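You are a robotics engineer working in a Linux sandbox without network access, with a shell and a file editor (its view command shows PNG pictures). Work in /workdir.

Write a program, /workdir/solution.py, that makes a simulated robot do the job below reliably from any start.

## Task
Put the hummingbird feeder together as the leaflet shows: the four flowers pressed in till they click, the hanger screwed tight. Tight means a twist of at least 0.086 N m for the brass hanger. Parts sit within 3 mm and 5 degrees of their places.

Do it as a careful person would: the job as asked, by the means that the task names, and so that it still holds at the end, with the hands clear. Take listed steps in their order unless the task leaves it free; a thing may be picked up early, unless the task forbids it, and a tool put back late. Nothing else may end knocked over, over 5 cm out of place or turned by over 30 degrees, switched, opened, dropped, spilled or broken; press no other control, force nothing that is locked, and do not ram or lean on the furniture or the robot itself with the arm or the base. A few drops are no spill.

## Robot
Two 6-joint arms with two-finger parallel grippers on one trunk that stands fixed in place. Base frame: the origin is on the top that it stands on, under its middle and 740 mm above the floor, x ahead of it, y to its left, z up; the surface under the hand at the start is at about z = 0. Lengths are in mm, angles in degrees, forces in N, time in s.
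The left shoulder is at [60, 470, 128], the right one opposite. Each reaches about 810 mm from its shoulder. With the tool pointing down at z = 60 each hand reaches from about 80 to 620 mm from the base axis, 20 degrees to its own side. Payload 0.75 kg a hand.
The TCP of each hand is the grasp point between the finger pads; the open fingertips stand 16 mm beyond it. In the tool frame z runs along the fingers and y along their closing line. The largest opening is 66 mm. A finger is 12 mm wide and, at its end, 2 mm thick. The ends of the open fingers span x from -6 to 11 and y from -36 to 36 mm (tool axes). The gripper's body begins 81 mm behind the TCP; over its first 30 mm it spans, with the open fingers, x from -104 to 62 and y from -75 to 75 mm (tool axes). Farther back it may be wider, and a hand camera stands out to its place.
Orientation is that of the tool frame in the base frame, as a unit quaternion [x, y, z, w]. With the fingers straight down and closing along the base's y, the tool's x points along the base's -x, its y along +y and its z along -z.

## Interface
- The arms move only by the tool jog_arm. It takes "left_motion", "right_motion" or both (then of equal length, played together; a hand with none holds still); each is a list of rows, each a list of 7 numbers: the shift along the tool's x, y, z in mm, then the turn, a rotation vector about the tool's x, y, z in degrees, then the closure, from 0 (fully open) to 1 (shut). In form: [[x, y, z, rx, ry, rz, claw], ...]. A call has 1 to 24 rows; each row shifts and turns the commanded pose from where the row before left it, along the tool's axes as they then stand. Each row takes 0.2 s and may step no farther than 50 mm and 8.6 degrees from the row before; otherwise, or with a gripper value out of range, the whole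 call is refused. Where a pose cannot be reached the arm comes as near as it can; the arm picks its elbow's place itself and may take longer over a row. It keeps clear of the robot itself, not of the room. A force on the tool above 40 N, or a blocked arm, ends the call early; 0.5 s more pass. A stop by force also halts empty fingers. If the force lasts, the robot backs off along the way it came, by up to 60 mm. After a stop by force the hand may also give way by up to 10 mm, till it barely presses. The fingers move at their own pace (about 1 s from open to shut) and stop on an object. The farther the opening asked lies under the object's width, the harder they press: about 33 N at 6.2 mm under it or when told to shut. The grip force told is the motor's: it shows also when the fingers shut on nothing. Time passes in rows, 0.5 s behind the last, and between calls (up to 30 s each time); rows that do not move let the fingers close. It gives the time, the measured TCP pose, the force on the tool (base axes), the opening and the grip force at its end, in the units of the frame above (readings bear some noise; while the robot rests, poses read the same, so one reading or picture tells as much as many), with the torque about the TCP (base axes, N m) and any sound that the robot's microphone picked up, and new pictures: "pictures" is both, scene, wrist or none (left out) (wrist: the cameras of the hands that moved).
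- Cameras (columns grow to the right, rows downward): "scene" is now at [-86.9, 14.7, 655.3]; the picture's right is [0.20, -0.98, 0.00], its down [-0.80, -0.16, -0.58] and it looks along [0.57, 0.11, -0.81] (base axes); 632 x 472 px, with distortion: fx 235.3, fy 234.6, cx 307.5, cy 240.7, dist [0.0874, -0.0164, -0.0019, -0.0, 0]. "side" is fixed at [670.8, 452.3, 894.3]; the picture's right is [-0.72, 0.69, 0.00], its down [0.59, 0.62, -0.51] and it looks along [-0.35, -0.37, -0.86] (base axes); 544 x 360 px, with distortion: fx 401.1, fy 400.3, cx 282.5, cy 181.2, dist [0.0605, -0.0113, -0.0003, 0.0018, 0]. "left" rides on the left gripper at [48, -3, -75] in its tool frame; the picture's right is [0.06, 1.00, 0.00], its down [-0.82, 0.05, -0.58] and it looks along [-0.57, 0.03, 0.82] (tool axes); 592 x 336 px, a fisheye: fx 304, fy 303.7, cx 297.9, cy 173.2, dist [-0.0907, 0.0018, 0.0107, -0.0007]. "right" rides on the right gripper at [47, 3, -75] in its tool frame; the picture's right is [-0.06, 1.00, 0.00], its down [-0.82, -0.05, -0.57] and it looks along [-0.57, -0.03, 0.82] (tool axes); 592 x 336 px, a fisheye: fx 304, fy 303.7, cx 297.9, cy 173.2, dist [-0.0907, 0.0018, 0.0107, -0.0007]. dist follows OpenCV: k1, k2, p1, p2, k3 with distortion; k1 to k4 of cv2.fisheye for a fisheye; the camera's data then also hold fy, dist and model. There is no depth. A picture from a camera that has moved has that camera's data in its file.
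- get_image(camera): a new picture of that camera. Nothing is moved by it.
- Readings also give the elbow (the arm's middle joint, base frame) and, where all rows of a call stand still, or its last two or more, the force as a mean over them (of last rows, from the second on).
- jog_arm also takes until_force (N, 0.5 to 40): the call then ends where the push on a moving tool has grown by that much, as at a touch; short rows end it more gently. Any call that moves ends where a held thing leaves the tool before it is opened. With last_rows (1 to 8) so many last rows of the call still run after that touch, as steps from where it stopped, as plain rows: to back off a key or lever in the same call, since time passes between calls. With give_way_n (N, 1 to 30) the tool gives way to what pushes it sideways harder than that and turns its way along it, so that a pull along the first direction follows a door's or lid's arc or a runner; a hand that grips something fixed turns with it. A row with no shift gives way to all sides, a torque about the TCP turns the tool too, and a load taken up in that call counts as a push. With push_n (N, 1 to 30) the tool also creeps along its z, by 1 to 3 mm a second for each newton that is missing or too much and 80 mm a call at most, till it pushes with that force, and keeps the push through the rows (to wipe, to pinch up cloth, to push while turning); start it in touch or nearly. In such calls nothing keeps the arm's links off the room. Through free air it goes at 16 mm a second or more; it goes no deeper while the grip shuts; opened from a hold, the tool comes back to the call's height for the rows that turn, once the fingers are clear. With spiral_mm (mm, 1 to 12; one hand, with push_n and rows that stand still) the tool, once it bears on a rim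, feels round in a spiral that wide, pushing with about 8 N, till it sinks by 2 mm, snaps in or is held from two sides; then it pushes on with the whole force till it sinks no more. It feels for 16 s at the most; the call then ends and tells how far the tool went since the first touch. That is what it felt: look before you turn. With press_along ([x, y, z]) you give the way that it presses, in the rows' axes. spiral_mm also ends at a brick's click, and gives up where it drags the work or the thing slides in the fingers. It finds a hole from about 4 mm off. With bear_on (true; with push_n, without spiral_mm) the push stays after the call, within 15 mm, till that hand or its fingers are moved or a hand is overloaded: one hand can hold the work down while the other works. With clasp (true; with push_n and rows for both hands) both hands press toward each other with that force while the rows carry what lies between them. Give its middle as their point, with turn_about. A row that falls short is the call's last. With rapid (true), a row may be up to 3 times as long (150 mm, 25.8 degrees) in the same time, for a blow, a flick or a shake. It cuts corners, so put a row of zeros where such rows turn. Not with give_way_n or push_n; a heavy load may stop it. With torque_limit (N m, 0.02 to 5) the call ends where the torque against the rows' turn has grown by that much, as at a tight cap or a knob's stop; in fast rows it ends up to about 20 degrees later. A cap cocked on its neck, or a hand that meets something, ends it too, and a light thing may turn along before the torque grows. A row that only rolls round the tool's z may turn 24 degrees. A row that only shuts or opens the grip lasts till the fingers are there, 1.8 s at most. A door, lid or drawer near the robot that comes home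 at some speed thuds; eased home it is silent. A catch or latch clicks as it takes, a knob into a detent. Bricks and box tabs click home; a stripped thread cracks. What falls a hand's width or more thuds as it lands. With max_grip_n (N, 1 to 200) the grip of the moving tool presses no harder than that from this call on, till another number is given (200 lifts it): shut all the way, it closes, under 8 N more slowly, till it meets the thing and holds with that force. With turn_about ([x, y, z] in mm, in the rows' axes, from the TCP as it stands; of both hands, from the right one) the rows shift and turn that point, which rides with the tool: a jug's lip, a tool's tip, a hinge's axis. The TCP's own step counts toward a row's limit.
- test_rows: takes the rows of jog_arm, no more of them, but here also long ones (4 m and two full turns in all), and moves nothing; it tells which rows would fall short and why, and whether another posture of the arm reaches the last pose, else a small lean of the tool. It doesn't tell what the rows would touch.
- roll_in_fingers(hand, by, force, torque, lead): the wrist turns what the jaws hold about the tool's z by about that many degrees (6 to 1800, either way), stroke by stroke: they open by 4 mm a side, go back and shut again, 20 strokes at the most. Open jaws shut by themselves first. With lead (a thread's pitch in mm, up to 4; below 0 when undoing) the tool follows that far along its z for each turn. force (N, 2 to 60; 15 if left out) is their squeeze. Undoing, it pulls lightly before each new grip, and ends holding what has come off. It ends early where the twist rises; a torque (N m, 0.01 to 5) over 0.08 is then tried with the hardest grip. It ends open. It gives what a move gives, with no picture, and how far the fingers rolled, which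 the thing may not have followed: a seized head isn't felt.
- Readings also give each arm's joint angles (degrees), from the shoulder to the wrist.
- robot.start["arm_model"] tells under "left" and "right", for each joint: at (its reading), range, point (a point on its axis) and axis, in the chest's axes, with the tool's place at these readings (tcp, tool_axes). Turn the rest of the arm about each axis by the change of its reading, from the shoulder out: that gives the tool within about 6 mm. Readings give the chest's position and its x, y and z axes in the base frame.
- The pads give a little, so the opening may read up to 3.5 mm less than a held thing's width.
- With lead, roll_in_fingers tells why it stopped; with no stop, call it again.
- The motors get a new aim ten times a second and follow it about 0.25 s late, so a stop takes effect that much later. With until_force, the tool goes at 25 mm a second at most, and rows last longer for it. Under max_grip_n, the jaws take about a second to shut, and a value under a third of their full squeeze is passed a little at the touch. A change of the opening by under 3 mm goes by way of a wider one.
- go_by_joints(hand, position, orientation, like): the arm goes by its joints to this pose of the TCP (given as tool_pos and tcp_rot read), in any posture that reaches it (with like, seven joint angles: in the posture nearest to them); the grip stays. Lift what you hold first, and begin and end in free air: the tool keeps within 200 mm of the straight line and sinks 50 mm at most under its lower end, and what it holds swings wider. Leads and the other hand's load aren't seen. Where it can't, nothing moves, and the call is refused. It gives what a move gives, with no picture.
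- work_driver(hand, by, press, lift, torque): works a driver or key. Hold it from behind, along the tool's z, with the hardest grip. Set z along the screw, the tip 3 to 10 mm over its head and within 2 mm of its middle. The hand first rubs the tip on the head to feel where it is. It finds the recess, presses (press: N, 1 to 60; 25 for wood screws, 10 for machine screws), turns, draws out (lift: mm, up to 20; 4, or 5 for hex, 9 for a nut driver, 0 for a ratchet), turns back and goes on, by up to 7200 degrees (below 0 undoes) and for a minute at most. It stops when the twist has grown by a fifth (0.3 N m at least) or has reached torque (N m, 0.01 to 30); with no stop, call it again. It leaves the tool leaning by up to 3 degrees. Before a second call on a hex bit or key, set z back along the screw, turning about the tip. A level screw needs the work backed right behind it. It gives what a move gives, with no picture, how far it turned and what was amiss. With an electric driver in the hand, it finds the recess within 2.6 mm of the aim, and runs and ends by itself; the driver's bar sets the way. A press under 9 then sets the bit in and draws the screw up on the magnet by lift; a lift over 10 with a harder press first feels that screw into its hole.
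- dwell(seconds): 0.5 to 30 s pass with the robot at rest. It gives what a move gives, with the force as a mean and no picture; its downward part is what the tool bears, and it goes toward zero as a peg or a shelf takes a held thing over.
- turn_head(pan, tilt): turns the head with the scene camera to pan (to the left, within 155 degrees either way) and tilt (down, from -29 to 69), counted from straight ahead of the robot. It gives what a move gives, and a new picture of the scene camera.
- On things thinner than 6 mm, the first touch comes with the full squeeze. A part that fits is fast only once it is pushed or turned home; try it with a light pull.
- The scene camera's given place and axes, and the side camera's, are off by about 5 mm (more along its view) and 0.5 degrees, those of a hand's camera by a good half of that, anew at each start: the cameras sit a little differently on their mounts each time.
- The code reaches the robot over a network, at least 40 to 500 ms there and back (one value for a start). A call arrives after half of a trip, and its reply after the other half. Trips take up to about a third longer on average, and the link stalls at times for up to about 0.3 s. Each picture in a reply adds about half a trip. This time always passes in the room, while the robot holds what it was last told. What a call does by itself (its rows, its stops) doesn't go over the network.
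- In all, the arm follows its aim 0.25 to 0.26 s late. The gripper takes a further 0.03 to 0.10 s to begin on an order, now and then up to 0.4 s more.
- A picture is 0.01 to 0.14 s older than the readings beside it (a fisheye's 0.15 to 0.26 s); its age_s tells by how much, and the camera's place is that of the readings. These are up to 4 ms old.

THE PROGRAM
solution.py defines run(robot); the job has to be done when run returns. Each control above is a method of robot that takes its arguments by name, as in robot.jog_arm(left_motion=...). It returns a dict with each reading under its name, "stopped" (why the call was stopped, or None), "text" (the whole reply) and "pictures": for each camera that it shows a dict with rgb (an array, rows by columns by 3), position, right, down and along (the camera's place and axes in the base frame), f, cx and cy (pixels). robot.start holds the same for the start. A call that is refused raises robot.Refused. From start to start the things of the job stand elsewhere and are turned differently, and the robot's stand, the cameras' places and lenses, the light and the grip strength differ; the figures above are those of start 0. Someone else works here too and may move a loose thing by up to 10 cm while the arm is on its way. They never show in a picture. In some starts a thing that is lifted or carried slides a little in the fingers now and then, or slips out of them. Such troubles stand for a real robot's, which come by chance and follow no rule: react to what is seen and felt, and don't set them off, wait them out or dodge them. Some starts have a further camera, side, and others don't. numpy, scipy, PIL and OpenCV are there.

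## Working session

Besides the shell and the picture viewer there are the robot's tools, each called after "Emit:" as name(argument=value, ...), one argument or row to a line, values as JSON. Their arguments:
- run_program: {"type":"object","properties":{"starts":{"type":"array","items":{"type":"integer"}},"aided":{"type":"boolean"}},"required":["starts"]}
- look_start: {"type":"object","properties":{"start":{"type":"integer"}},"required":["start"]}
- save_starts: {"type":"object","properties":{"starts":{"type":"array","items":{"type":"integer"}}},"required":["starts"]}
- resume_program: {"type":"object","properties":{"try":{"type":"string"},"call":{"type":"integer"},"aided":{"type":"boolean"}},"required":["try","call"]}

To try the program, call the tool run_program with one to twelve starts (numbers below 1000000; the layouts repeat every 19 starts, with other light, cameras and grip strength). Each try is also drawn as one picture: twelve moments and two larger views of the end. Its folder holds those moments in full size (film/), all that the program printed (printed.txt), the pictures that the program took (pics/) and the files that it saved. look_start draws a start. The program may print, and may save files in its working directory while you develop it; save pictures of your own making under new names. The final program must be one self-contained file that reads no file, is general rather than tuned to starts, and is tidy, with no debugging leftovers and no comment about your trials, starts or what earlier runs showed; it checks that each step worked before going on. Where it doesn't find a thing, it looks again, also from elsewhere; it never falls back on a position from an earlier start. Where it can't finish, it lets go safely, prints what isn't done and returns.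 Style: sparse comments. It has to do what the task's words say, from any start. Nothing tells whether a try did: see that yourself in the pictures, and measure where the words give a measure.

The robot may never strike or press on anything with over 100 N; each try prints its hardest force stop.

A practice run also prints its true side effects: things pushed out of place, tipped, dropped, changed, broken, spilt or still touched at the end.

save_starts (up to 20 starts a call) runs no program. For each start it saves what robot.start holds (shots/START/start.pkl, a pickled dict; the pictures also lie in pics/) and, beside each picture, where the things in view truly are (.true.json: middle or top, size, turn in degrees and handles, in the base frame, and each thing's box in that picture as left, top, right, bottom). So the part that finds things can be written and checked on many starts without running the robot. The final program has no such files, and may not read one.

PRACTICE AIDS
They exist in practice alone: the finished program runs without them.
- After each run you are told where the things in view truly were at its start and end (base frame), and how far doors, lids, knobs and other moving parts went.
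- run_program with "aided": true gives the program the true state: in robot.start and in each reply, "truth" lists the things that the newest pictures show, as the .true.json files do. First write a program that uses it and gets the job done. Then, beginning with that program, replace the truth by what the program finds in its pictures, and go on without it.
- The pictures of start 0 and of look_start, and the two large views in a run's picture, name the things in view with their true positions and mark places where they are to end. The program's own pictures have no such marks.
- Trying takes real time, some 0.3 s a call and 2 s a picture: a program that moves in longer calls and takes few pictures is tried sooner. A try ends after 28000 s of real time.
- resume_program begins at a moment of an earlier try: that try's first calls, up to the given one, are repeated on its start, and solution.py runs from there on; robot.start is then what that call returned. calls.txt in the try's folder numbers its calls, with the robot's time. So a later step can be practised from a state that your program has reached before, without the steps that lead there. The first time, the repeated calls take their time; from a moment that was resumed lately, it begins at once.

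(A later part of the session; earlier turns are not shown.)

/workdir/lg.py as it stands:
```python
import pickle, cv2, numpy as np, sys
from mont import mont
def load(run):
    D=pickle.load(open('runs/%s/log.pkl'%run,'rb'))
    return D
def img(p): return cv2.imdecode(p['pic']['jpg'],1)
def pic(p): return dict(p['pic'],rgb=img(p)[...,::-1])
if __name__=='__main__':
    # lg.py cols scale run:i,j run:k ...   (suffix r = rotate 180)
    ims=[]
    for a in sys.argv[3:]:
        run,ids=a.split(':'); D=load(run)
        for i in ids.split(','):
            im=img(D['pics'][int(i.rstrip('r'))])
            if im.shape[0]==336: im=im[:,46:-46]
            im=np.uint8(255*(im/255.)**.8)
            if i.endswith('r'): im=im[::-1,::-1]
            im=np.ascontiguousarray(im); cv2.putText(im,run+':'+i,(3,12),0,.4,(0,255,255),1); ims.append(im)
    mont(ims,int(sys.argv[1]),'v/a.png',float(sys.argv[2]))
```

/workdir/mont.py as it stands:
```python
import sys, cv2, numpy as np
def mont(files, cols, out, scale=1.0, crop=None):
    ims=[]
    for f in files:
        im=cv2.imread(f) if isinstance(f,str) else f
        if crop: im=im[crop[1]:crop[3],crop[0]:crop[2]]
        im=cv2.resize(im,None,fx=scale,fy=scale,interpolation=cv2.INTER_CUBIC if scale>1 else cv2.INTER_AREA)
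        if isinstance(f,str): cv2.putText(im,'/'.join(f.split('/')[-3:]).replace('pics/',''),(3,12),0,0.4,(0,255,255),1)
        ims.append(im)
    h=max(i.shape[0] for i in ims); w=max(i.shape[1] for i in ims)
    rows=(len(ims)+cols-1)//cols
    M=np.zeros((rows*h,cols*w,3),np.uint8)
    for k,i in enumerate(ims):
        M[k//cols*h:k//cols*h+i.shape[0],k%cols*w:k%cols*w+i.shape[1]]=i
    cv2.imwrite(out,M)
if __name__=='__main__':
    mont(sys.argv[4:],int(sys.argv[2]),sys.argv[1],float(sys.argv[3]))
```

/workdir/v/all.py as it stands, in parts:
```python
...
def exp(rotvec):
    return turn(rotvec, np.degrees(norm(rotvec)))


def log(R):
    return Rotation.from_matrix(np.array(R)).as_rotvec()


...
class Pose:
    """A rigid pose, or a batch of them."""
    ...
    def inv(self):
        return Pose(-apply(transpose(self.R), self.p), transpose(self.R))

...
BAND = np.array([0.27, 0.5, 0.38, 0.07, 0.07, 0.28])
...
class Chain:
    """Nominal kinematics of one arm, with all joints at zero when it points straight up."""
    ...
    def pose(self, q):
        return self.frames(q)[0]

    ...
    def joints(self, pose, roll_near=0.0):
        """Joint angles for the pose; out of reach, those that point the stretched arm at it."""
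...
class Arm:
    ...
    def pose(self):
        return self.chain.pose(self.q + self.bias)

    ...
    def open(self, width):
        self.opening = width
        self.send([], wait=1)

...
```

```bash
cd /workdir && cat > t20.py <<'E'
from dev import *
d=sys.argv[1]; L=pickle.load(open(d+'/log.pkl','rb'))
def P(r,h): return Pose(r[h+'_tool_pos'],Rotation.from_quat(r[h+'_tcp_rot']).as_matrix())
def C(c): return Pose(c['position'],exp(log(np.array([c['right'],c['down'],c['along']]).T)))
for h in ('left','right'):
    c=json.load(open(d+'/pics/000_%s.json'%h)); print(c)
    M=P(L['start'],h).inv()*C(c); print(h,'start',M.p,np.degrees(log(M.R)))
    for p in L['pics'][:int(sys.argv[2])]:
        if p['h']!=h or h+'_tool_pos' not in p['r']: continue
        M=P(p['r'],h).inv()*C(p['pic']); print(p['n'],M.p,np.degrees(log(M.R)),p['r'][h+'_tool_pos'],p['r'][h+'_tcp_rot'], p['pic'].get('age_s'))
E
python3 t20.py runs/014_start103 40
```

```text
{'position': [264.9, 164.1, 303.2], 'right': [-0.0563, 0.9983, 0.0164], 'down': [0.824, 0.0371, 0.5654], 'along': [0.5638, 0.0453, -0.8246], 'f': 304.0, 'cx': 297.9, 'cy': 173.2, 'fy': 303.7, 'dist': [-0.0907, 0.0018, 0.0107, -0.0007], 'model': 'fisheye', 'age_s': 0.22}
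left start [ 46.64  -4.42 -75.74] [-28.04 -26.6   83.54]
5 [ 46.84  -4.49 -75.72] [-28.05 -26.51  83.53] [299.0, 470.4, 225.0] [0.002, 1.0, 0.0, -0.003] 0.202
9 [ 45.92  -3.29 -74.72] [-28.07 -26.56  83.67] [320.8, 256.4, 147.5] [0.332, 0.918, -0.074, 0.202] 0.194
12 [ 45.78  -3.52 -75.29] [-28.15 -26.49  83.61] [335.6, 259.7, 152.7] [0.325, 0.923, -0.062, 0.195] 0.201
16 [ 45.83  -2.74 -74.54] [-28.1  -26.36  83.56] [383.6, 318.8, 125.3] [0.542, 0.789, -0.172, 0.233] 0.19
20 [ 45.57  -3.34 -75.21] [-28.13 -26.43  83.56] [343.7, 307.4, 177.8] [0.443, 0.872, -0.095, 0.184] 0.21
26 [ 46.6   -4.36 -75.48] [-28.13 -26.55  83.59] [248.5, 446.4, 141.1] [0.081, 0.994, 0.001, 0.077] 0.217
28 [ 45.63  -2.93 -75.3 ] [-28.18 -26.49  83.6 ] [157.0, 309.8, 139.0] [0.501, 0.862, -0.034, 0.068] 0.213
32 [ 45.61  -2.74 -75.32] [-28.16 -26.49  83.55] [340.2, 77.4, 136.0] [0.461, 0.884, -0.03, 0.072] 0.215
41 [ 45.74  -2.05 -75.79] [-28.07 -26.45  83.65] [447.3, 163.3, 129.1] [0.684, 0.73, 0.005, -0.012] 0.194
43 [ 46.18  -1.65 -75.74] [-28.11 -26.5   83.66] [448.4, 163.0, 93.9] [0.687, 0.727, 0.007, -0.008] 0.207
45 [ 46.27  -1.72 -75.61] [-28.14 -26.44  83.65] [447.4, 163.4, 70.6] [0.686, 0.727, 0.004, -0.011] 0.194
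49 [ 46.28  -2.12 -76.  ] [-28.19 -26.56  83.61] [446.4, 165.2, 82.9] [0.686, 0.727, 0.006, -0.02] 0.206
51 [ 46.25  -2.07 -75.21] [-28.15 -26.52  83.65] [220.9, 22.2, 91.1] [0.611, 0.792, 0.013, -0.007] 0.2
60 [ 46.2   -2.52 -74.98] [-28.3  -26.32  83.54] [165.6, 164.2, 143.5] [0.579, 0.789, -0.116, 0.17] 0.211
62 [ 46.65  -4.01 -75.37] [-28.08 -26.49  83.57] [246.3, 447.9, 140.0] [0.072, 0.994, 0.0, 0.082] 0.188
64 [ 45.66  -2.73 -75.35] [-28.05 -26.49  83.62] [156.5, 309.5, 137.1] [0.507, 0.859, -0.031, 0.063] 0.202
66 [ 46.43  -3.96 -75.83] [-28.11 -26.46  83.56] [349.3, 430.4, 93.1] [0.129, 0.992, 0.008, -0.007] 0.21
68 [ 46.32  -4.13 -75.37] [-28.14 -26.52  83.53] [348.1, 432.1, 51.9] [0.131, 0.991, 0.005, -0.01] 0.189
70 [ 46.52  -3.9  -75.45] [-28.05 -26.51  83.56] [348.8, 431.8, 31.0] [0.13, 0.991, 0.005, -0.009] 0.219
74 [ 46.32  -4.24 -75.77] [-28.17 -26.6   83.6 ] [348.7, 431.9, 48.0] [0.128, 0.992, 0.007, -0.01] 0.208
77 [ 45.73  -2.44 -75.67] [-28.11 -26.4   83.6 ] [221.9, 21.2, 117.0] [0.606, 0.795, 0.009, -0.005] 0.194
80 [ 45.98  -2.21 -75.75] [-28.03 -26.43  83.68] [227.1, 23.3, 103.7] [0.596, 0.803, 0.01, -0.006] 0.202
85 [ 45.91  -1.95 -75.53] [-28.1  -26.51  83.61] [227.4, 23.9, 103.0] [0.596, 0.803, 0.011, -0.007] 0.208
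90 [ 45.86  -2.3  -75.72] [-28.07 -26.43  83.59] [227.9, 22.8, 102.6] [0.596, 0.803, 0.008, -0.005] 0.213
95 [ 45.76  -2.65 -75.8 ] [-28.15 -26.38  83.66] [227.3, 24.0, 101.7] [0.595, 0.803, 0.008, -0.008] 0.19
{'position': [289.5, -98.2, 301.0], 'right': [0.0522, 0.9985, -0.0187], 'down': [0.8244, -0.0325, 0.5652], 'along': [0.5637, -0.045, -0.8247], 'f': 304.0, 'cx': 297.9, 'cy': 173.2, 'fy': 303.7, 'dist': [-0.0907, 0.0018, 0.0107, -0.0007], 'model': 'fisheye', 'age_s': 0.218}
right start [ 47.91   3.83 -74.51] [-26.92 -28.59  90.23]
6 [ 47.21   3.71 -74.43] [-26.86 -28.45  90.17] [299.4, -470.8, 226.8] [0.001, 1.0, -0.002, -0.002] 0.218
13 [ 46.96   2.84 -74.21] [-26.82 -28.48  90.19] [406.5, 12.6, 144.3] [-0.581, 0.771, 0.155, 0.211] 0.213
17 [ 47.84   3.63 -74.13] [-26.78 -28.62  90.07] [290.1, 91.5, 131.5] [-0.25, 0.911, 0.092, 0.314] 0.209
21 [ 46.62   3.34 -74.25] [-26.77 -28.54  90.11] [413.6, 24.3, 152.9] [-0.585, 0.778, 0.114, 0.199] 0.215
30 [ 46.53   2.72 -74.12] [-26.77 -28.43  90.24] [134.3, -147.3, 133.0] [0.751, -0.645, -0.089, -0.111] 0.222
34 [ 47.96   3.81 -74.07] [-26.88 -28.55  90.19] [300.4, -418.2, 140.2] [-0.132, 0.985, -0.007, 0.11] 0.228
36 [ 46.94   3.52 -74.2 ] [-26.87 -28.35  90.05] [470.7, -117.5, 155.2] [-0.489, 0.861, 0.046, 0.134] 0.225
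38 [ 47.18   3.94 -74.37] [-26.95 -28.61  90.09] [345.5, -268.8, 139.9] [-0.314, 0.943, 0.013, 0.11] 0.228
78 [ 47.07   2.8  -73.88] [-26.8  -28.55  90.19] [221.6, -157.2, 187.1] [-0.669, 0.696, 0.16, 0.206] 0.236
81 [ 47.18   2.78 -73.8 ] [-26.8  -28.58  90.16] [221.3, -157.3, 186.6] [-0.669, 0.696, 0.16, 0.205] 0.205
86 [ 47.13   2.66 -74.31] [-26.84 -28.42  90.12] [220.9, -157.2, 185.6] [-0.669, 0.697, 0.16, 0.205] 0.223
91 [ 46.9    2.94 -74.21] [-26.79 -28.46  90.17] [220.8, -157.5, 185.0] [-0.669, 0.696, 0.16, 0.204] 0.231
```

```bash
cd /workdir && cat > t20.py <<'E'
from dev import *
def P(r,h): return Pose(r[h+'_tool_pos'],Rotation.from_quat(r[h+'_tcp_rot']).as_matrix())
def C(c): return Pose(c['position'],exp(log(np.array([c['right'],c['down'],c['along']]).T)))
for d in sys.argv[1:]:
  L=pickle.load(open(d+'/log.pkl','rb'))
  for h in ('left','right'):
    A=[];b=[];mv=[]
    for p in L['pics']:
        if p['h']!=h or h+'_tool_pos' not in p['r']: continue
        T=P(p['r'],h); M=T.inv()*C(p['pic']); A.append(np.c_[np.eye(3),T.R.T]); b.append(M.p)
        last=[e for e in L['log'][:p['n']] if 'r' in e][-1]; mv.append(h+'_motion' in last['args'])
    A=np.array(A);b=np.array(b);mv=np.array(mv)
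    x=np.linalg.lstsq(A.reshape(-1,6),b.ravel(),rcond=None)[0]; r=b-A@x
    print(d,h,x,'moved',r[mv].std(0),abs(r[mv]).max(0),'idle',r[~mv].std(0),abs(r[~mv]).max(0))
E
python3 t20.py runs/014_start*
```

```text
runs/014_start101 left [ 47.63  -2.88 -75.25  -0.83   1.43   0.43] moved [0.18 0.18 0.17] [0.34 0.42 0.52] idle [0.11 0.15 0.17] [0.35 0.33 0.33]
runs/014_start101 right [ 47.56   2.9  -75.35  -0.05  -1.1   -0.69] moved [0.19 0.17 0.15] [0.45 0.47 0.43] idle [0.19 0.11 0.17] [0.45 0.3  0.46]
runs/014_start103 left [ 47.58  -2.83 -75.29   0.88  -1.5    0.37] moved [0.17 0.18 0.21] [0.54 0.52 0.92] idle [0.15 0.18 0.17] [0.33 0.34 0.34]
runs/014_start103 right [ 47.59   2.84 -75.35   0.09   1.13  -0.74] moved [0.17 0.18 0.2 ] [0.59 0.57 0.63] idle [0.16 0.14 0.15] [0.39 0.32 0.49]
runs/014_start116 left [ 48.65  -2.91 -74.48   1.59  -0.99   0.49] moved [0.16 0.16 0.14] [0.35 0.49 0.39] idle [0.2  0.22 0.16] [0.37 0.66 0.45]
runs/014_start116 right [ 47.57   2.87 -75.48  -0.42   1.06  -0.93] moved [0.18 0.16 0.16] [0.5  0.48 0.38] idle [0.14 0.16 0.16] [0.47 0.33 0.43]
runs/014_start118 left [ 47.62  -2.82 -75.34   0.62  -1.3    0.25] moved [0.21 0.18 0.18] [0.52 0.34 0.39] idle [0.13 0.13 0.16] [0.28 0.34 0.36]
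runs/014_start118 right [ 47.6    2.83 -75.31   0.12   0.91  -0.58] moved [0.2  0.13 0.22] [0.78 0.28 0.73] idle [0.14 0.19 0.16] [0.34 0.35 0.51]
```

```bash
cd /workdir && sed -n '470,520p;735,765p' runs/014_start103/notes.txt | grep -v "locate\|check_hold" | cut -c1-250
```

```text
[282 417s p115]     measure -> flower<200.9 -33.6 34.0 y-46 t0.4> cover<222.4 7.8 19.6 y-31 t0.0> rel <2.6 -46.6 14.4 y-15 t0.4> (true [199. -30.  46.] -27.00 1 (34.00 59.00) err [ 2.3 -4.1  0.3]) (true [220.  12.  34.] -120.00 0 (20.00 48.00) err [ 
[285 422s p115]     nudge -> left [-2.8 -0.2  0. ] [ 0.3 -0.8  1. ]
[287 422s p117]     measure -> flower<201.7 -35.3 35.3 y-45 t1.6> cover<222.5 8.1 19.6 y-31 t0.0> rel <4.6 -47.9 15.7 y-14 t1.6> (true [199. -31.  48.] -27.00 1 (35.00 60.00) err [ 2.9 -4.6 -0.3]) (true [220.  12.  34.] -120.00 0 (20.00 48.00) err [ 
[290 428s p117]     nudge -> left [-3.8  1.8  0. ] [0.5 0.5 0.1]
[292 428s p119]     measure -> flower<201.3 -33.4 35.5 y-45 t1.2> cover<222.4 7.8 19.6 y-31 t0.0> rel <2.9 -46.2 15.9 y-14 t1.2> (true [199. -30.  48.] -27.00 1 (35.00 60.00) err [ 2.6 -3.9 -0.2]) (true [220.  12.  34.] -120.00 0 (20.00 48.00) err [ 
[295 433s p119]     nudge -> left [-3.2 -0.5  0. ] [0.2 0.3 1. ]
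[297 433s p121]     measure -> flower<200.8 -34.2 36.7 y-45 t0.6> cover<222.5 8.3 19.6 y-31 t0.0> rel <3.5 -47.6 17.1 y-14 t0.6> (true [199. -30.  49.] -27.00 1 (36.00 61.00) err [ 2.3 -4.6  0. ]) (true [220.  12.  34.] -120.00 0 (20.00 48.00) err [ 
[300 438s p121]     nudge -> left [-2.9  0.8  0. ] [-0.   0.7  0.2]
[301 440s p121]    dip -> left 11.40 [ -0.4   1.  -10.4] F [-0.2  2.4  1.5]
[303 440s p123]    measure -> flower<200.4 -31.8 26.4 y-45 t1.2> cover<222.8 8.4 19.6 y-31 t0.0> rel <1.3 -46.0 6.8 y-14 t1.2> (true [198. -28.  39.] -27.00 1 (26.00 51.00) err [ 2.9 -4.6 -0.3]) (true [220.  13.  34.] -120.00 0 (20.00 48.00) err [ 2.
[304 443s p123]   line -> left <199.2 -34.8 48.6 y90 t172.8> err [-0.6 -0.6  3.8 -0.4 -0.1 -0.1] F [ 2.4 -6.7  2.8]
[305 444s p123]   press -> left 9 <198.5 -35.2 52.4 y90 t172.3> F [-0.5 -0.9  5. ] 
[306 446s p123]   press -> left 12 <198.2 -34.5 52.1 y90 t172.5> F [ 1.4 -5.9 10.8] 
[307 448s p123]   press -> left 15 <198.2 -34.5 52.0 y90 t172.6> F [ 1.7 -6.9 11.8] 
[308 449s p123]   press -> left 18 <198.3 -34.0 51.9 y91 t172.6> F [ 0.  -0.3 14.4] 
[308 449s p123]   let_go left
[309 451s p123]    press -> left 2 <198.4 -34.0 52.0 y91 t172.6> F [ 1.2 -4.   2.4] 
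[310 452s p123]    open -> left 46 46.30
[311 455s p123]    line -> left <198.8 -28.1 97.7 y91 t172.4> err [ 1.1  1.6 -3.1  0.1 -0.1 -0.2] F [ 0.5 -0.4 -4.1]
[311 455s p123]   accept left flower<198.3 -32.7 23.0 y-44 t1.3> cover<222.8 8.4 19.6 y-31 t0.0> <0.0 -47.9 3.4 y28 t0.0> 1
[313 455s p125]    measure -> flower<192.1 -33.1 25.3 y-73 t0.7> cover<217.0 7.4 19.6 y-31 t0.0> rel <-0.4 -47.4 5.7 y-42 t0.7> (true [190. -30.  36.] -54.00 0 (24.00 49.00) err [ 2.5 -3.8  1.6]) (true [214.  12.  34.] -120.00 0 (20.00 48.00) err [ 3
[313 455s p125]    SETBACK the flower does not sit right
[313 455s p125] recover left
[313 455s p125] recover right
[434 645s p177]     measure -> flower<244.8 52.2 42.8 y28 t2.1> cover<218.7 6.1 19.6 y-26 t0.0> rel <2.8 52.9 23.2 y55 t2.1> (true [243.  54.  55.] -96.00 1 (42.00 68.00) err [ 2.3 -2.   0.1]) (true [217.   8.  34.] -116.00 0 (20.00 48.00) err [ 1.7 
[435 648s p177]     line -> right <241.0 51.7 64.1 y-120 t176.8> err [-0.5 -0.5 -4.  -0.2 -0.1 -0.1] F [-1.6 -7.4  0.4]
[437 648s p179]     measure -> flower<240.0 48.6 34.1 y28 t2.5> cover<218.5 6.2 19.6 y-27 t0.0> rel <0.1 47.6 14.5 y54 t2.5> (true [239.  52.  45.] -96.00 1 (33.00 58.00) err [ 1.7 -2.5  1.4]) (true [217.   8.  34.] -116.00 0 (20.00 48.00) err [ 1.5 
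[438 650s p179]     line -> right <241.6 52.0 63.1 y-119 t177.4> err [ 0.4 -0.7 -7.5 -0.7  0.4 -0.4] F [ 2.7 12.5 -0.8]
[439 652s p179]    dip -> right 3.99 [ 0.1 -1.2 -2.7] F [1.  4.4 0.3]
[441 652s p181]    measure -> flower<242.0 47.9 27.4 y27 t0.8> cover<219.4 6.9 19.6 y-24 t0.0> rel <3.8 46.7 7.8 y51 t0.8> (true [241.  51.  38.] -97.00 1 (25.00 50.00) err [ 1.5 -2.7  1.7]) (true [218.   9.  34.] -118.00 0 (20.00 48.00) err [ 1.4 -2
[442 655s p181]    >> heard: snap
[442 655s p181]   line -> right <240.5 53.7 47.2 y-120 t178.3> err [ 1.5 -0.6  2.8 -0.  -0.3  0.2] F [-1.4 -5.3  0.9]
[442 655s p181]   let_go right
[443 657s p181]    press -> right 2 <241.7 53.3 49.7 y-119 t178.2> F [ 3.4 10.3  5.5] snap
[444 658s p181]    open -> right 46 45.60
[445 661s p181]    line -> right <239.8 53.2 94.7 y-119 t178.3> err [-0.3 -1.5 -4.4 -0.5  0.   0.3] F [ 0.2 -1.  -3.5]
[445 661s p181]   accept right flower<239.0 50.6 23.0 y27 t0.3> cover<219.4 6.9 19.6 y-24 t0.0> <0.0 47.9 3.4 y27 t0.0> 2.50
[447 661s p183]    measure -> flower<242.8 51.4 22.9 y28 t1.1> cover<219.3 9.8 19.6 y-23 t0.0> rel <5.1 47.5 3.3 y52 t1.1> (true [240.  54.  35.] -96.00 0 (23.00 47.00) err [ 3.2 -2.4  0.2]) (true [218.  12.  34.] -118.00 0 (20.00 48.00) err [ 1.3 -2
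[447 661s p183]    SETBACK the flower does not sit right
[447 661s p183] recover left
[447 661s p183] recover right
```

```bash
cd /workdir && sed -n '1009,1160p' runs/014_start103/notes.txt | cut -c1-230
```

```text
[581 856s p241] advance hanger
[581 856s p241]  survey hanger
[582 861s p241]   travel -> right <300.1 -470.0 228.0 y180 t180.0> err [ 0.7 -0.8 -1.   0.1  0.3  0.2] [  1.4 -22.  112.6  -2.7  87.3   1. ]
[583 866s p241]   travel -> left <300.1 470.0 228.0 y180 t180.0> err [ 0.2  1.3  2.9  0.2 -0.6 -0.1] [  0.2 -23.1 112.6   1.1  91.   -0.2]
[584 867s p242]  basin_spot -> [220.  10.   0.] 0.93 1.91
[584 867s p242]  plan -> 1 (grip66 0) <221.8 10.4 70.3 y0 t0.0> <221.8 10.4 132.3 y-105 t180.0> True
[584 867s p242]  grasp right hanger<407.3 -224.4 15.8 y19 t0.8> grip66 <407.4 -223.5 77.8 y-161 t180.0>
[585 870s p242]   travel -> right <407.4 -223.5 137.8 y-161 t180.0> err [-1.7  2.7 -2.9  0.  -0.2 -0.1] [37.6 14.9 88.6 -2.9 73.9 18. ]
[586 870s p243]   locate -> p243 hanger fit<406.6 -223.4 20.8 y19 t1.2> 0.79/50
[587 873s p243]   line -> right <405.2 -223.2 104.8 y-161 t180.0> err [ 0.4  0.   1.4  0.1 -0.3  0.1] F [0.  1.3 2.6]
[588 873s p244]   locate -> p244 hanger fit<410.6 -223.0 21.5 y20 t5.0> 0.60/45
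[589 875s p244]   line -> right <404.9 -223.3 83.3 y-161 t180.0> err [ 0.8 -1.2  0.1  0.3  0.  -0.2] F [0.8 1.2 2.2]
[589 875s p244]   close_on right hanger<410.6 -223.0 21.5 y20 t5.0> <404.9 -223.3 83.3 y-161 t180.0>
[590 875s p245]    locate -> p245 hanger fit<410.0 -221.6 25.0 y19 t8.9> 0.74/86
[591 877s p245]    line -> right <400.2 -224.3 86.2 y-161 t180.0> err [-0.8  0.2 -2.2 -0.3  0.4  0.1] F [ 6.6  4.4 -0.5]
[592 879s p245]    line -> right <400.2 -224.3 86.2 y-161 t180.0> err [ 0.6 -0.7 -1.2  0.  -0.2  0. ] F [ 5.5  4.1 -0.5]
[593 880s p245]    line -> right <400.2 -224.3 86.2 y-161 t180.0> err [-0.3 -0.4 -0.1  0.1  0.1 -0.1] F [-0.9 -1.2 -3.3]
[594 882s p245]    open -> right 0 5.00
[594 882s p245]  lift right
[595 883s p245]   line -> right <399.7 -223.9 106.7 y-161 t179.8> err [-0.6  1.5 -0.9 -0.1  0.   0.2] F [-0.7 -0.6 -4.2]
[596 883s p246]  check_hold -> p246 hanger fit<428.2 -211.8 44.6 y18 t23.2> 1.00/16 in hand <-10.6 -0.5 61.1 y180 t171.0> w 5.00
[596 883s p246]  plan -> 1 (grip66 -10) <190.0 -220.0 0.0 y90 t0.0> <189.7 -220.6 62.1 y-120 t170.0> False
[596 883s p246]  set_down right <190.0 -220.0 0.0 y90 t0.0> <189.7 -220.6 62.1 y-120 t170.0>
[597 888s p246]   travel -> right <189.7 -221.0 82.0 y-120 t171.0> err [-0.6  1.9  0.1  0.   0.3  0.5] [ 63.7  -0.9 121.1  -1.6  66.4   2.3]
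[598 888s p247]   check_hold -> p247 hanger fit<187.6 -221.9 10.5 y62 t7.4> 0.68/26 in hand <-6.8 -0.4 71.2 y179 t178.2> w 5.00
[599 890s p247]   line -> right <187.7 -224.0 77.4 y-119 t178.2> err [-0.1  0.3  1.7  0.  -0.3 -0.5] F [3.4 4.1 0.1]
[600 892s p247]   line -> right <187.7 -224.0 69.4 y-120 t178.2> err [ 0.1 -0.8  0.1  0.2 -0.1  0.1] F [-0.4 -0.6  3.2]
[600 892s p247]   forget hanger<190.2 -220.5 0.0 y61 t0.0>
[600 892s p247]   let_go right
[601 893s p247]    press -> right 2 <188.1 -224.4 69.5 y-120 t178.6> F [1.4 1.5 0. ] snap
[602 895s p247]    open -> right 36 35.90
[603 897s p247]    line -> right <188.3 -223.6 114.5 y-120 t178.4> err [ 0.8 -0.9  1.2  0.2  0.   0.2] F [-0.8 -1.2 -3.6]
[603 897s p247] advance hanger
[603 897s p247]  survey hanger
[604 900s p247]   travel -> right <300.1 -470.0 228.0 y180 t180.0> err [-3.8 -0.1  3.  -0.2  0.2 -0. ] [  1.9 -22.9 112.5  -3.1  88.2   1.6]
[605 902s p248]   inspect [ 183. -225.   12.] (flower hanger)
[606 905s p248]    travel -> right <152.9 -298.0 138.7 y-117 t170.0> err [-1.   0.8 -0.6  0.2 -0.2 -0. ] [ 63.6 -36.5 140.2  -2.6  63.6  -0.1]
[607 905s p249]    recognise -> [ 192. -222.   12.] (p249 hanger fit<192.2 -221.5 -0.2 y60 t0.6> 1.00/88)
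[607 905s p249]    register -> hanger<192.2 -221.5 -0.2 y60 t0.6> (true [ 194. -219.   42.] 61.00 0 (0.00 83.00) err [-2.1 -2.2 -1.7])
[607 905s p249]  basin_spot -> [220.  10.   0.] 0.93 1.91
[607 905s p249]  plan -> 1 (grip66 0) <221.8 10.4 70.3 y0 t0.0> <221.8 10.4 132.3 y-105 t180.0> True
[607 905s p249]  grasp right hanger<192.2 -221.5 -0.2 y60 t0.6> grip66 <191.7 -221.0 61.8 y-120 t180.0>
[608 908s p249]   travel -> right <191.7 -221.0 121.8 y-120 t180.0> err [ 1.   0.9 -2.9 -0.3  0.1 -0.3] [ 63.9  -9.7 122.6  -2.9  65.    3.9]
[609 908s p250]   locate -> p250 hanger fit<191.5 -220.6 3.3 y60 t0.8> 0.86/56
[610 910s p250]   line -> right <190.6 -220.8 87.3 y-120 t180.0> err [ 1.4  1.   0.3 -0.1  0.1  0. ] F [0.7 0.  3.2]
[611 910s p251]   locate -> p251 hanger fit<191.0 -220.3 3.8 y60 t0.9> 0.79/69
[612 912s p251]   line -> right <190.0 -220.7 65.8 y-120 t180.0> err [ 0.6  0.1  0.6  0.1  0.1 -0. ] F [ 1.6 -0.2  2.4]
[612 912s p251]   close_on right hanger<191.0 -220.3 3.8 y60 t0.9> <190.0 -220.7 65.8 y-120 t180.0>
[613 912s p252]    locate -> p252 hanger fit<190.9 -220.4 3.7 y60 t0.7> 0.81/88
[614 914s p252]    line -> right <190.1 -220.5 65.7 y-120 t180.0> err [-0.4  0.5  0.5  0.1  0.1  0. ] F [ 3.1  3.6 -1.1]
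[615 916s p252]    open -> right 0 5.00
[615 916s p252]  lift right
[616 918s p252]   line -> right <189.4 -220.2 86.2 y-120 t179.9> err [-1.  -0.2 -1.3 -0.2 -0.  -0.1] F [-0.1 -0.9 -4.2]
[617 918s p253]  check_hold -> p253 hanger fit<190.1 -220.4 21.9 y61 t1.3> 0.79/37 in hand <0.4 -0.9 63.1 y179 t178.6> w 5.00
[617 918s p253]  plan -> 1 (grip66 0) <221.8 10.4 70.3 y0 t0.0> <221.8 10.4 132.3 y-105 t180.0> True
[617 918s p253]  mount right <221.8 10.4 70.3 y0 t0.0> <221.8 10.4 132.3 y-105 t180.0>
[618 922s p253]   travel -> right <222.4 11.7 158.6 y-105 t178.6> err [ 1.4 -2.1 12.5  1.2 -0.5  0.2] [72.5 31.4 55.7 -1.9 90.2 -3. ]
[619 926s p253]   travel -> left <209.8 213.0 162.9 y94 t140.0> err [ 0.7 -1.   1.9 -0.1 -0.   0.1] [-42.7 -28.7 138.8 -37.2  46.1  63.8]
[619 926s p253]   enter right cover<221.8 10.4 19.6 y-29 t0.0> <-0.0 -0.0 57.9 y29 t0.0>
[619 926s p253]    line_up right cover<221.8 10.4 19.6 y-29 t0.0> <-0.0 -0.0 57.9 y29 t0.0>
[621 926s p255]      check_hold -> p254 hanger fit<226.2 14.0 112.9 y75 t9.6> 0.62/25 in hand <-3.5 -1.3 57.2 y-180 t170.4> w 5.00
[621 926s p255]      locate -> p254 cover fit<220.5 11.8 20.2 y-31 t1.6> 0.99/287
[621 926s p255]      locate -> p254 hanger fit<225.8 13.1 116.9 y74 t9.8> 0.70/28
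[621 926s p255]      locate -> p255 cover fit<222.6 7.4 21.6 y-25 t0.4> 0.98/243
[621 926s p255]      locate -> p255 hanger fit<226.2 5.9 105.1 y72 t7.1> 0.68/47
[621 926s p255]     measure -> hanger<227.8 14.9 104.5 y74 t8.4> cover<220.6 9.8 19.6 y-30 t0.0> rel <3.7 7.9 84.9 y105 t8.4> (true [224.  11. 145.] 77.00 0 (103.00 187.00) err [ 2.2 -1.9 -0.4]) (true [219.  13.  34.] -118.00 0 (2
[622 929s p255]     line -> right <220.2 15.0 148.1 y-105 t171.7> err [ 2.3 -0.2 -1.3 -0.2  0.2 -0.2] F [ -2.9 -11.7  -4.5]
[624 929s p257]      check_hold -> p256 hanger fit<221.8 12.9 85.6 y77 t1.1> 0.61/19 in hand <-4.8 -2.8 65.6 y-179 t171.7> w 5.00
[624 929s p257]      locate -> p256 cover fit<220.4 12.0 20.3 y-31 t2.0> 0.96/299
[624 929s p257]      locate -> p256 hanger fit<222.0 12.1 85.5 y79 t0.9> 0.57/17
[624 929s p257]      locate -> p257 cover fit<222.6 7.5 21.7 y-32 t0.3> 0.96/239
[624 929s p257]      locate -> p257 hanger fit<222.4 -1.5 82.6 y75 t8.2> 0.85/51
[624 929s p257]     measure -> hanger<220.6 1.2 80.2 y75 t8.0> cover<220.7 9.9 19.6 y-31 t0.0> rel <4.4 -7.5 60.6 y106 t8.0> (true [222.  13. 122.] 77.00 8 (78.00 166.00) err [ 0.6 -6.5 -1.7]) (true [219.  13.  34.] -118.00 0 (20.
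[625 932s p257]     line -> right <220.8 16.3 150.7 y-105 t179.3> err [ 1.5 -0.  -5.  -0.6  0.1 -0.1] F [ 4.  11.9  1. ]
[627 932s p259]      check_hold -> p258 hanger fit<227.5 36.1 80.1 y77 t13.9> 0.79/11 in hand <5.0 -1.9 68.3 y-180 t179.3> w 5.00
[627 932s p259]      locate -> p258 cover fit<220.2 11.8 20.1 y-29 t1.6> 0.97/292
[627 932s p259]      locate -> p258 hanger fit<222.9 15.1 75.7 y70 t0.8> 0.28/14
[627 932s p259]      locate -> p259 cover fit<222.3 7.4 21.5 y-32 t0.3> 0.97/241
[627 932s p259]      locate -> p259 hanger fit<224.7 11.6 80.9 y75 t3.8> 0.81/52
[627 932s p259]     measure -> hanger<223.2 13.2 78.7 y75 t3.9> cover<220.6 9.8 19.6 y-30 t0.0> rel <0.6 4.2 59.1 y105 t3.9> (true [223.  17. 121.] 76.00 1 (79.00 163.00) err [ 0.5 -6.6 -1.9]) (true [219.  13.  34.] -118.00 0 (20.
[628 935s p259]     line -> right <220.3 19.2 149.4 y-105 t174.9> err [-1.2  0.4  1.9  0.4  0.   0.4] F [ -1.7 -11.8  -3.6]
[630 935s p261]      check_hold -> p260 hanger fit<220.8 14.9 83.9 y72 t1.2> 0.37/16 in hand <2.7 -1.4 67.4 y-179 t174.9> w 5.00
[630 935s p261]      locate -> p260 cover fit<220.5 11.7 20.3 y-29 t1.8> 0.97/296
[630 935s p261]      locate -> p260 hanger fit<220.6 14.7 86.6 y77 t1.6> 0.37/16
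[630 935s p261]      locate -> p261 cover fit<222.4 7.4 21.4 y-24 t0.3> 0.96/239
[630 935s p261]      locate -> p261 hanger fit<222.2 5.5 85.3 y73 t1.2> 0.88/56
[630 935s p261]     measure -> hanger<220.6 7.6 83.5 y73 t1.3> cover<220.6 9.8 19.6 y-28 t0.0> rel <1.0 -1.9 63.9 y102 t1.3> (true [219.  19. 127.] 77.00 5 (83.00 170.00) err [  1.5 -12.3  -3. ]) (true [219.  13.  34.] -118.00 0 (
[633 940s p261]     nudge -> right [0.2 2.7 0. ] [-0.   1.4 -1.1]
[635 940s p263]      check_hold -> p262 hanger fit<221.7 19.3 90.0 y80 t4.1> 0.38/15 in hand <6.9 -2.5 68.9 y-178 t173.9> w 5.00
[635 940s p263]      locate -> p262 cover fit<220.5 12.5 20.4 y-26 t1.8> 0.94/292
[635 940s p263]      locate -> p262 hanger fit<221.6 19.6 88.3 y76 t3.5> 0.51/22
[635 940s p263]      locate -> p263 cover fit<222.3 7.4 21.5 y-24 t0.4> 0.96/236
[635 940s p263]      locate -> p263 hanger fit<223.3 11.0 84.3 y74 t1.9> 0.82/56
[635 940s p263]     measure -> hanger<222.3 20.0 84.3 y75 t0.4> cover<220.7 10.3 19.6 y-26 t0.0> rel <-2.8 9.5 64.7 y101 t0.4> (true [220.  23. 126.] 77.00 4 (83.00 169.00) err [ 2.6 -2.9 -1.2]) (true [219.  13.  34.] -118.00 0 (2
[636 943s p263]     line -> right <219.3 15.4 149.1 y-105 t176.0> err [-0.5  1.2 -4.2 -0.2  0.2 -0.1] F [ 3.1 12.6  1.6]
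[638 943s p265]      check_hold -> p264 hanger fit<220.7 12.3 78.7 y77 t6.0> 0.55/26 in hand <0.3 -0.6 66.5 y178 t178.3> w 5.00
[638 943s p265]      locate -> p264 cover fit<220.4 11.7 20.2 y-23 t1.8> 0.99/297
[638 943s p265]      locate -> p264 hanger fit<220.7 12.3 78.5 y77 t6.2> 0.57/26
[638 943s p265]      locate -> p265 cover fit<222.3 7.4 21.6 y-24 t0.4> 0.96/239
[638 943s p265]      locate -> p265 hanger fit<221.8 8.8 80.2 y76 t3.0> 0.83/52
[638 943s p265]     measure -> hanger<221.2 11.4 78.8 y77 t3.9> cover<220.7 9.8 19.6 y-24 t0.0> rel <-0.2 1.6 59.2 y101 t3.9> (true [219.  16. 120.] 77.00 4 (77.00 163.00) err [ 2.5 -1.9 -0.8]) (true [219.  13.  34.] -118.00 0 (20
[639 946s p265]     line -> right <218.9 12.1 149.0 y-105 t179.2> err [ 1.5  0.3 -2.  -0.2 -0.3 -0.3] F [ 2.8 10.7  0.9]
[640 948s p265]    dip -> right 9.49 [-1.6 -1.3 -6.3] F [-1.5 -3.7  0.3]
[642 948s p267]     check_hold -> p266 hanger fit<221.1 11.7 74.9 y80 t0.5> 0.49/21 in hand <1.0 -1.4 66.5 y178 t179.2> w 5.00
[642 948s p267]     locate -> p266 cover fit<220.5 11.2 20.4 y-24 t1.7> 0.99/298
[642 948s p267]     locate -> p266 hanger fit<221.1 11.1 75.7 y77 t1.4> 0.49/22
[642 948s p267]     locate -> p267 cover fit<222.6 6.8 21.9 y-21 t0.7> 0.95/233
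[642 948s p267]     locate -> p267 hanger fit<222.6 6.7 75.7 y74 t2.3> 0.79/50
[642 948s p267]    measure -> hanger<221.0 8.8 73.4 y74 t2.6> cover<221.0 9.5 19.6 y-23 t0.0> rel <0.3 -0.6 53.8 y97 t2.6> (true [220.  13. 116.] 76.00 0 (74.00 158.00) err [ 0.9 -6.1 -2.1]) (true [220.  12.  34.] -118.00 0 (20.00
[642 948s p267]   screw right hanger<221.0 8.8 73.4 y74 t2.6>
[643 953s p267]    travel -> left <300.1 470.0 228.0 y180 t180.0> err [-1.5 -1.4 -2.8 -0.   0.5 -0.2] [ -0.3 -22.7 113.3   0.9  91.   -0.6]
[643 953s p267]    stroke right hanger<221.0 8.8 73.4 y74 t2.6> -148.04
[644 958s p267]     tw -149.67 -0.17 [216.3   5.9 140. ] F [2.1 8.3 5.2] 5.00
[645 960s p267]     tw -120.26 0.07 [216.2   4.9 140.1] F [-0.8 -0.8  6.5] 5.00
[646 962s p267]     tw -89.82 0.05 [215.7   4.3 140. ] F [-1.1 -5.5  6.2] 5.00
[647 964s p267]     tw -59.74 0.10 [215.6   5.7 139.9] F [-2.3 -9.2  7. ] 5.00
[648 965s p267]     tw -29.95 0.09 [216.1   8.3 139.8] F [ -2.4 -11.1   6.1] 5.00
[649 967s p267]     tw -0.55 0.08 [216.1   9.1 139.5] F [-2.4 -9.9  5.8] 5.00
[650 969s p267]     tw 28.98 0.11 [215.9   9.4 139.3] F [-1.5 -5.2  7.1] 5.00
[651 971s p267]     tw 58.73 0.08 [216.   10.  139.3] F [ 0.8  3.4 11.6] 5.00
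[652 973s p267]     tw 88.16 0.06 [216.1  10.2 139.2] F [ 0.6  5.6 11. ] 5.00
[653 975s p267]     tw 118.08 0.04 [216.2  10.1 139. ] F [0.5 7.4 7.7] 5.00
[654 976s p267]     tw 148.42 0.07 [216.8   8.1 138.9] F [1.9 9.6 8. ] 5.00
[655 978s p267]     tw 148.53 -0.04 [216.7   7.1 139. ] F [-1.6 -2.9 -2.2] 5.00
[655 978s p267]    press -> right 2 <216.7 7.1 139.0 y104 t178.1> F [-1.6 -2.9 -2.2] 
[656 980s p267]    open -> right 50 50.40
[657 983s p267]    close_on right hanger<213.8 11.8 71.6 y-78 t2.1> <0.0 0.0 0.0 y-76 t180.0>
[658 983s p268]     locate -> p268 hanger fit<218.4 6.4 73.4 y-75 t3.6> 0.53/63
[658 983s p268]     forget hanger<213.8 11.8 71.6 y-78 t2.1>
[658 983s p268]     SETBACK the hanger is not where it was
[658 983s p268] recover left
[658 983s p268] recover right
[658 983s p268]  let_go right
[659 985s p268]   open -> right 36 36.50
[660 987s p268]   line -> right <217.7 6.1 183.6 y-76 t177.8> err [ 0.1 -1.8  3.2  0.1  0.1 -0.3] F [-3.1 -8.6 -4. ]
[660 987s p268] advance hanger
[660 987s p268]  survey hanger
[661 992s p268]   travel -> right <300.1 -470.0 228.0 y180 t180.0> err [-2.3  2.8  0.4 -0.  -0.4  0.2] [  2.5 -23.  113.1  -2.9  87.1   2. ]
[662 993s p269]   forget basin<221.0 9.5 0.0 y68 t0.0>
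[662 993s p269]   inspect [201.   3.  12.] (basin)
[663 997s p269]    travel -> left <162.4 143.2 148.1 y107 t155.0> err [-0.8 -1.8 -0.1  0.1  0.1 -0.3] [-72.5 -15.5 125.8   0.3  45.9   0.8]
[664 997s p270]    recognise -> [222.   0.  12.] (p270 basin fit<219.3 2.8 1.3 y21 t0.1> 0.87/206)
[664 997s p270]     solve -> 5.42
[664 997s p270]    register -> basin<219.7 2.0 0.0 y81 t0.0> (true [217.   7.  39.] 82.00 0 (0.00 78.00) err [ 2.7 -5.  -0.1]) [-0.1  0.3 -0.3 -0.9 -1.   0.5] [-1.8 -0.2 -0.1  2.8  2.7 -1.4]
[664 997s p270]   inspect [171. -21.  12.] (flower hanger)
[665 1002s p270]    travel -> right <157.7 -98.8 138.7 y-104 t170.0> err [-0.1  1.2 -1.9 -0.3  0.1  0.2] [ 76.9   1.5 106.9  -2.5  59.5   0.2]
[666 1002s p271]    recognise -> [183.   6.  12.] None
[666 1002s p271]    recognise -> [225.  30.  12.] None
[666 1002s p271]   inspect [201.  51.  12.] (flower hanger)
[667 1005s p271]    travel -> left <169.3 156.2 159.9 y109 t165.0> err [ 2.2 -0.1 -0.5  0.   0.1  0.2] [-70.2 -12.8 118.6   0.6  60.3   0.6]
[668 1005s p272]    recognise -> [180. -66.  12.] None
[668 1005s p272]    recognise -> [285.  -6.  12.] None
```

```bash
cd /workdir && cat > t21.py <<'E'
from dev import *
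def P(r,h): return Pose(r[h+'_tool_pos'],Rotation.from_quat(r[h+'_tcp_rot']).as_matrix())
D={}
for d in sys.argv[1:]:
  L=pickle.load(open(d+'/log.pkl','rb'))
  for h in ('left','right'):
    ch=Chain(L['start']['arm_model'][h],np.array(L['start']['chest position']))
    rows=[];prev=None
    for i,e in enumerate(L['log']):
        if 'r' not in e: continue
        q=ch.joints(P(e['r'],h))
        if h+'_motion' in e['args'] and prev is not None and i>5:
            rows.append(np.r_[i,q,q-prev,e['aim'][h],e['play'][h],ch.sag(q),e['trim'][h],e['r'][h+'_wrist_force'],e['r'][h+'_grip_width']])
        prev=q
    a=np.array(rows); D[d,h]=a
    q,dq,aim,play,sag=(a[:,1+6*k:7+6*k] for k in range(5))
    r=aim-q-sag; print(d[-8:],h,len(a))
    free=ch.pose(q).p[:,2]>85
    for j in range(6):
        up=free&(play[:,j]>BAND[j]*.99)&(abs(dq[:,j])>.5); dn=free&(play[:,j]<-BAND[j]*.99)&(abs(dq[:,j])>.5)
        print('   j%d band %.2f trim %.2f  sd up %.2f dn %.2f  n %d %d'%(j+1,(np.median(r[up,j])-np.median(r[dn,j]))/2,(np.median(r[up,j])+np.median(r[dn,j]))/2,r[up,j].std(),r[dn,j].std(),up.sum(),dn.sum()),end='\n' if j%2 else '')
pickle.dump(D,open('v/fr.pkl','wb'))
E
python3 t21.py runs/014_start*
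```

```text
start101 left 70
   j1 band 0.26 trim -0.01  sd up 0.23 dn 0.21  n 14 16   j2 band 0.61 trim -0.08  sd up 0.46 dn 0.19  n 24 15
   j3 band 0.35 trim 0.16  sd up 2.64 dn 0.27  n 21 15   j4 band 0.09 trim -0.02  sd up 0.32 dn 0.27  n 12 12
   j5 band 0.12 trim -0.05  sd up 0.24 dn 2.84  n 16 23   j6 band 0.26 trim -0.19  sd up 0.43 dn 0.42  n 16 16
start101 right 212
   j1 band 0.17 trim 0.01  sd up 0.19 dn 0.19  n 26 31   j2 band 0.55 trim -0.04  sd up 1.00 dn 0.30  n 31 41
   j3 band 0.52 trim -0.19  sd up 2.80 dn 0.34  n 43 31   j4 band 0.08 trim -0.03  sd up 0.16 dn 0.15  n 20 17
   j5 band 0.12 trim 0.16  sd up 0.27 dn 3.68  n 32 41   j6 band 0.21 trim -0.01  sd up 0.29 dn 0.25  n 33 26
start103 left 341
   j1 band 0.25 trim -0.09  sd up 0.32 dn 0.37  n 72 52   j2 band 0.44 trim 0.03  sd up 0.28 dn 0.35  n 73 64
   j3 band 0.50 trim -0.30  sd up 0.30 dn 0.33  n 79 59   j4 band 0.07 trim -0.03  sd up 0.14 dn 0.19  n 37 43
   j5 band 0.08 trim 0.12  sd up 0.31 dn 0.28  n 70 70   j6 band 0.25 trim -0.10  sd up 0.43 dn 0.33  n 59 49
start103 right 202
   j1 band 0.20 trim -0.11  sd up 0.55 dn 0.28  n 55 58   j2 band 0.45 trim -0.06  sd up 0.80 dn 0.40  n 64 67
   j3 band 0.41 trim 0.22  sd up 1.05 dn 0.38  n 73 62   j4 band 0.04 trim 0.05  sd up 0.23 dn 0.22  n 30 28
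   j5 band 0.06 trim -0.13  sd up 0.31 dn 1.84  n 78 54   j6 band 0.14 trim -0.08  sd up 1.51 dn 0.36  n 55 49
start116 left 352
   j1 band 0.23 trim 0.13  sd up 0.30 dn 0.30  n 26 25   j2 band 0.49 trim 0.10  sd up 0.79 dn 0.38  n 35 33
   j3 band 0.60 trim -0.22  sd up 0.88 dn 0.43  n 39 27   j4 band 0.12 trim -0.11  sd up 0.12 dn 0.55  n 42 41
   j5 band 0.01 trim 0.14  sd up 0.37 dn 1.14  n 42 47   j6 band 0.33 trim -0.01  sd up 0.97 dn 0.30  n 31 19
start116 right 170
   j1 band 0.26 trim 0.15  sd up 0.59 dn 0.29  n 21 26   j2 band 0.52 trim 0.01  sd up 1.29 dn 0.26  n 27 38
   j3 band 0.57 trim -0.00  sd up 1.45 dn 0.21  n 45 20   j4 band -0.09 trim -0.08  sd up 0.19 dn 0.34  n 15 18
   j5 band 0.07 trim -0.20  sd up 0.25 dn 1.85  n 15 50   j6 band 0.04 trim 0.46  sd up 2.14 dn 0.60  n 23 25
start118 left 80
   j1 band 0.26 trim 0.13  sd up 0.29 dn 0.27  n 14 13   j2 band 0.46 trim 0.14  sd up 0.42 dn 0.24  n 16 14
   j3 band 0.50 trim -0.22  sd up 0.34 dn 0.43  n 20 10   j4 band -0.00 trim -0.01  sd up 0.18 dn 0.36  n 8 8
   j5 band 0.05 trim 0.21  sd up 0.32 dn 0.32  n 15 17   j6 band 0.08 trim -0.07  sd up 0.51 dn 0.18  n 14 10
start118 right 130
   j1 band 0.23 trim -0.03  sd up 0.35 dn 0.35  n 9 14   j2 band 0.56 trim -0.13  sd up 0.36 dn 0.35  n 11 15
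   j3 band 0.51 trim 0.01  sd up 0.39 dn 0.49  n 16 11   j4 band 0.12 trim 0.03  sd up 0.42 dn 0.15  n 9 7
   j5 band 0.16 trim 0.04  sd up 0.38 dn 0.31  n 16 11   j6 band 0.19 trim 0.13  sd up 0.36 dn 0.67  n 13 9
```

```bash
cd /workdir && python3 show.py runs/014_start103 243-247 250-254 255-257 259 261 263 266-268 z
```

```text
(no output)
```

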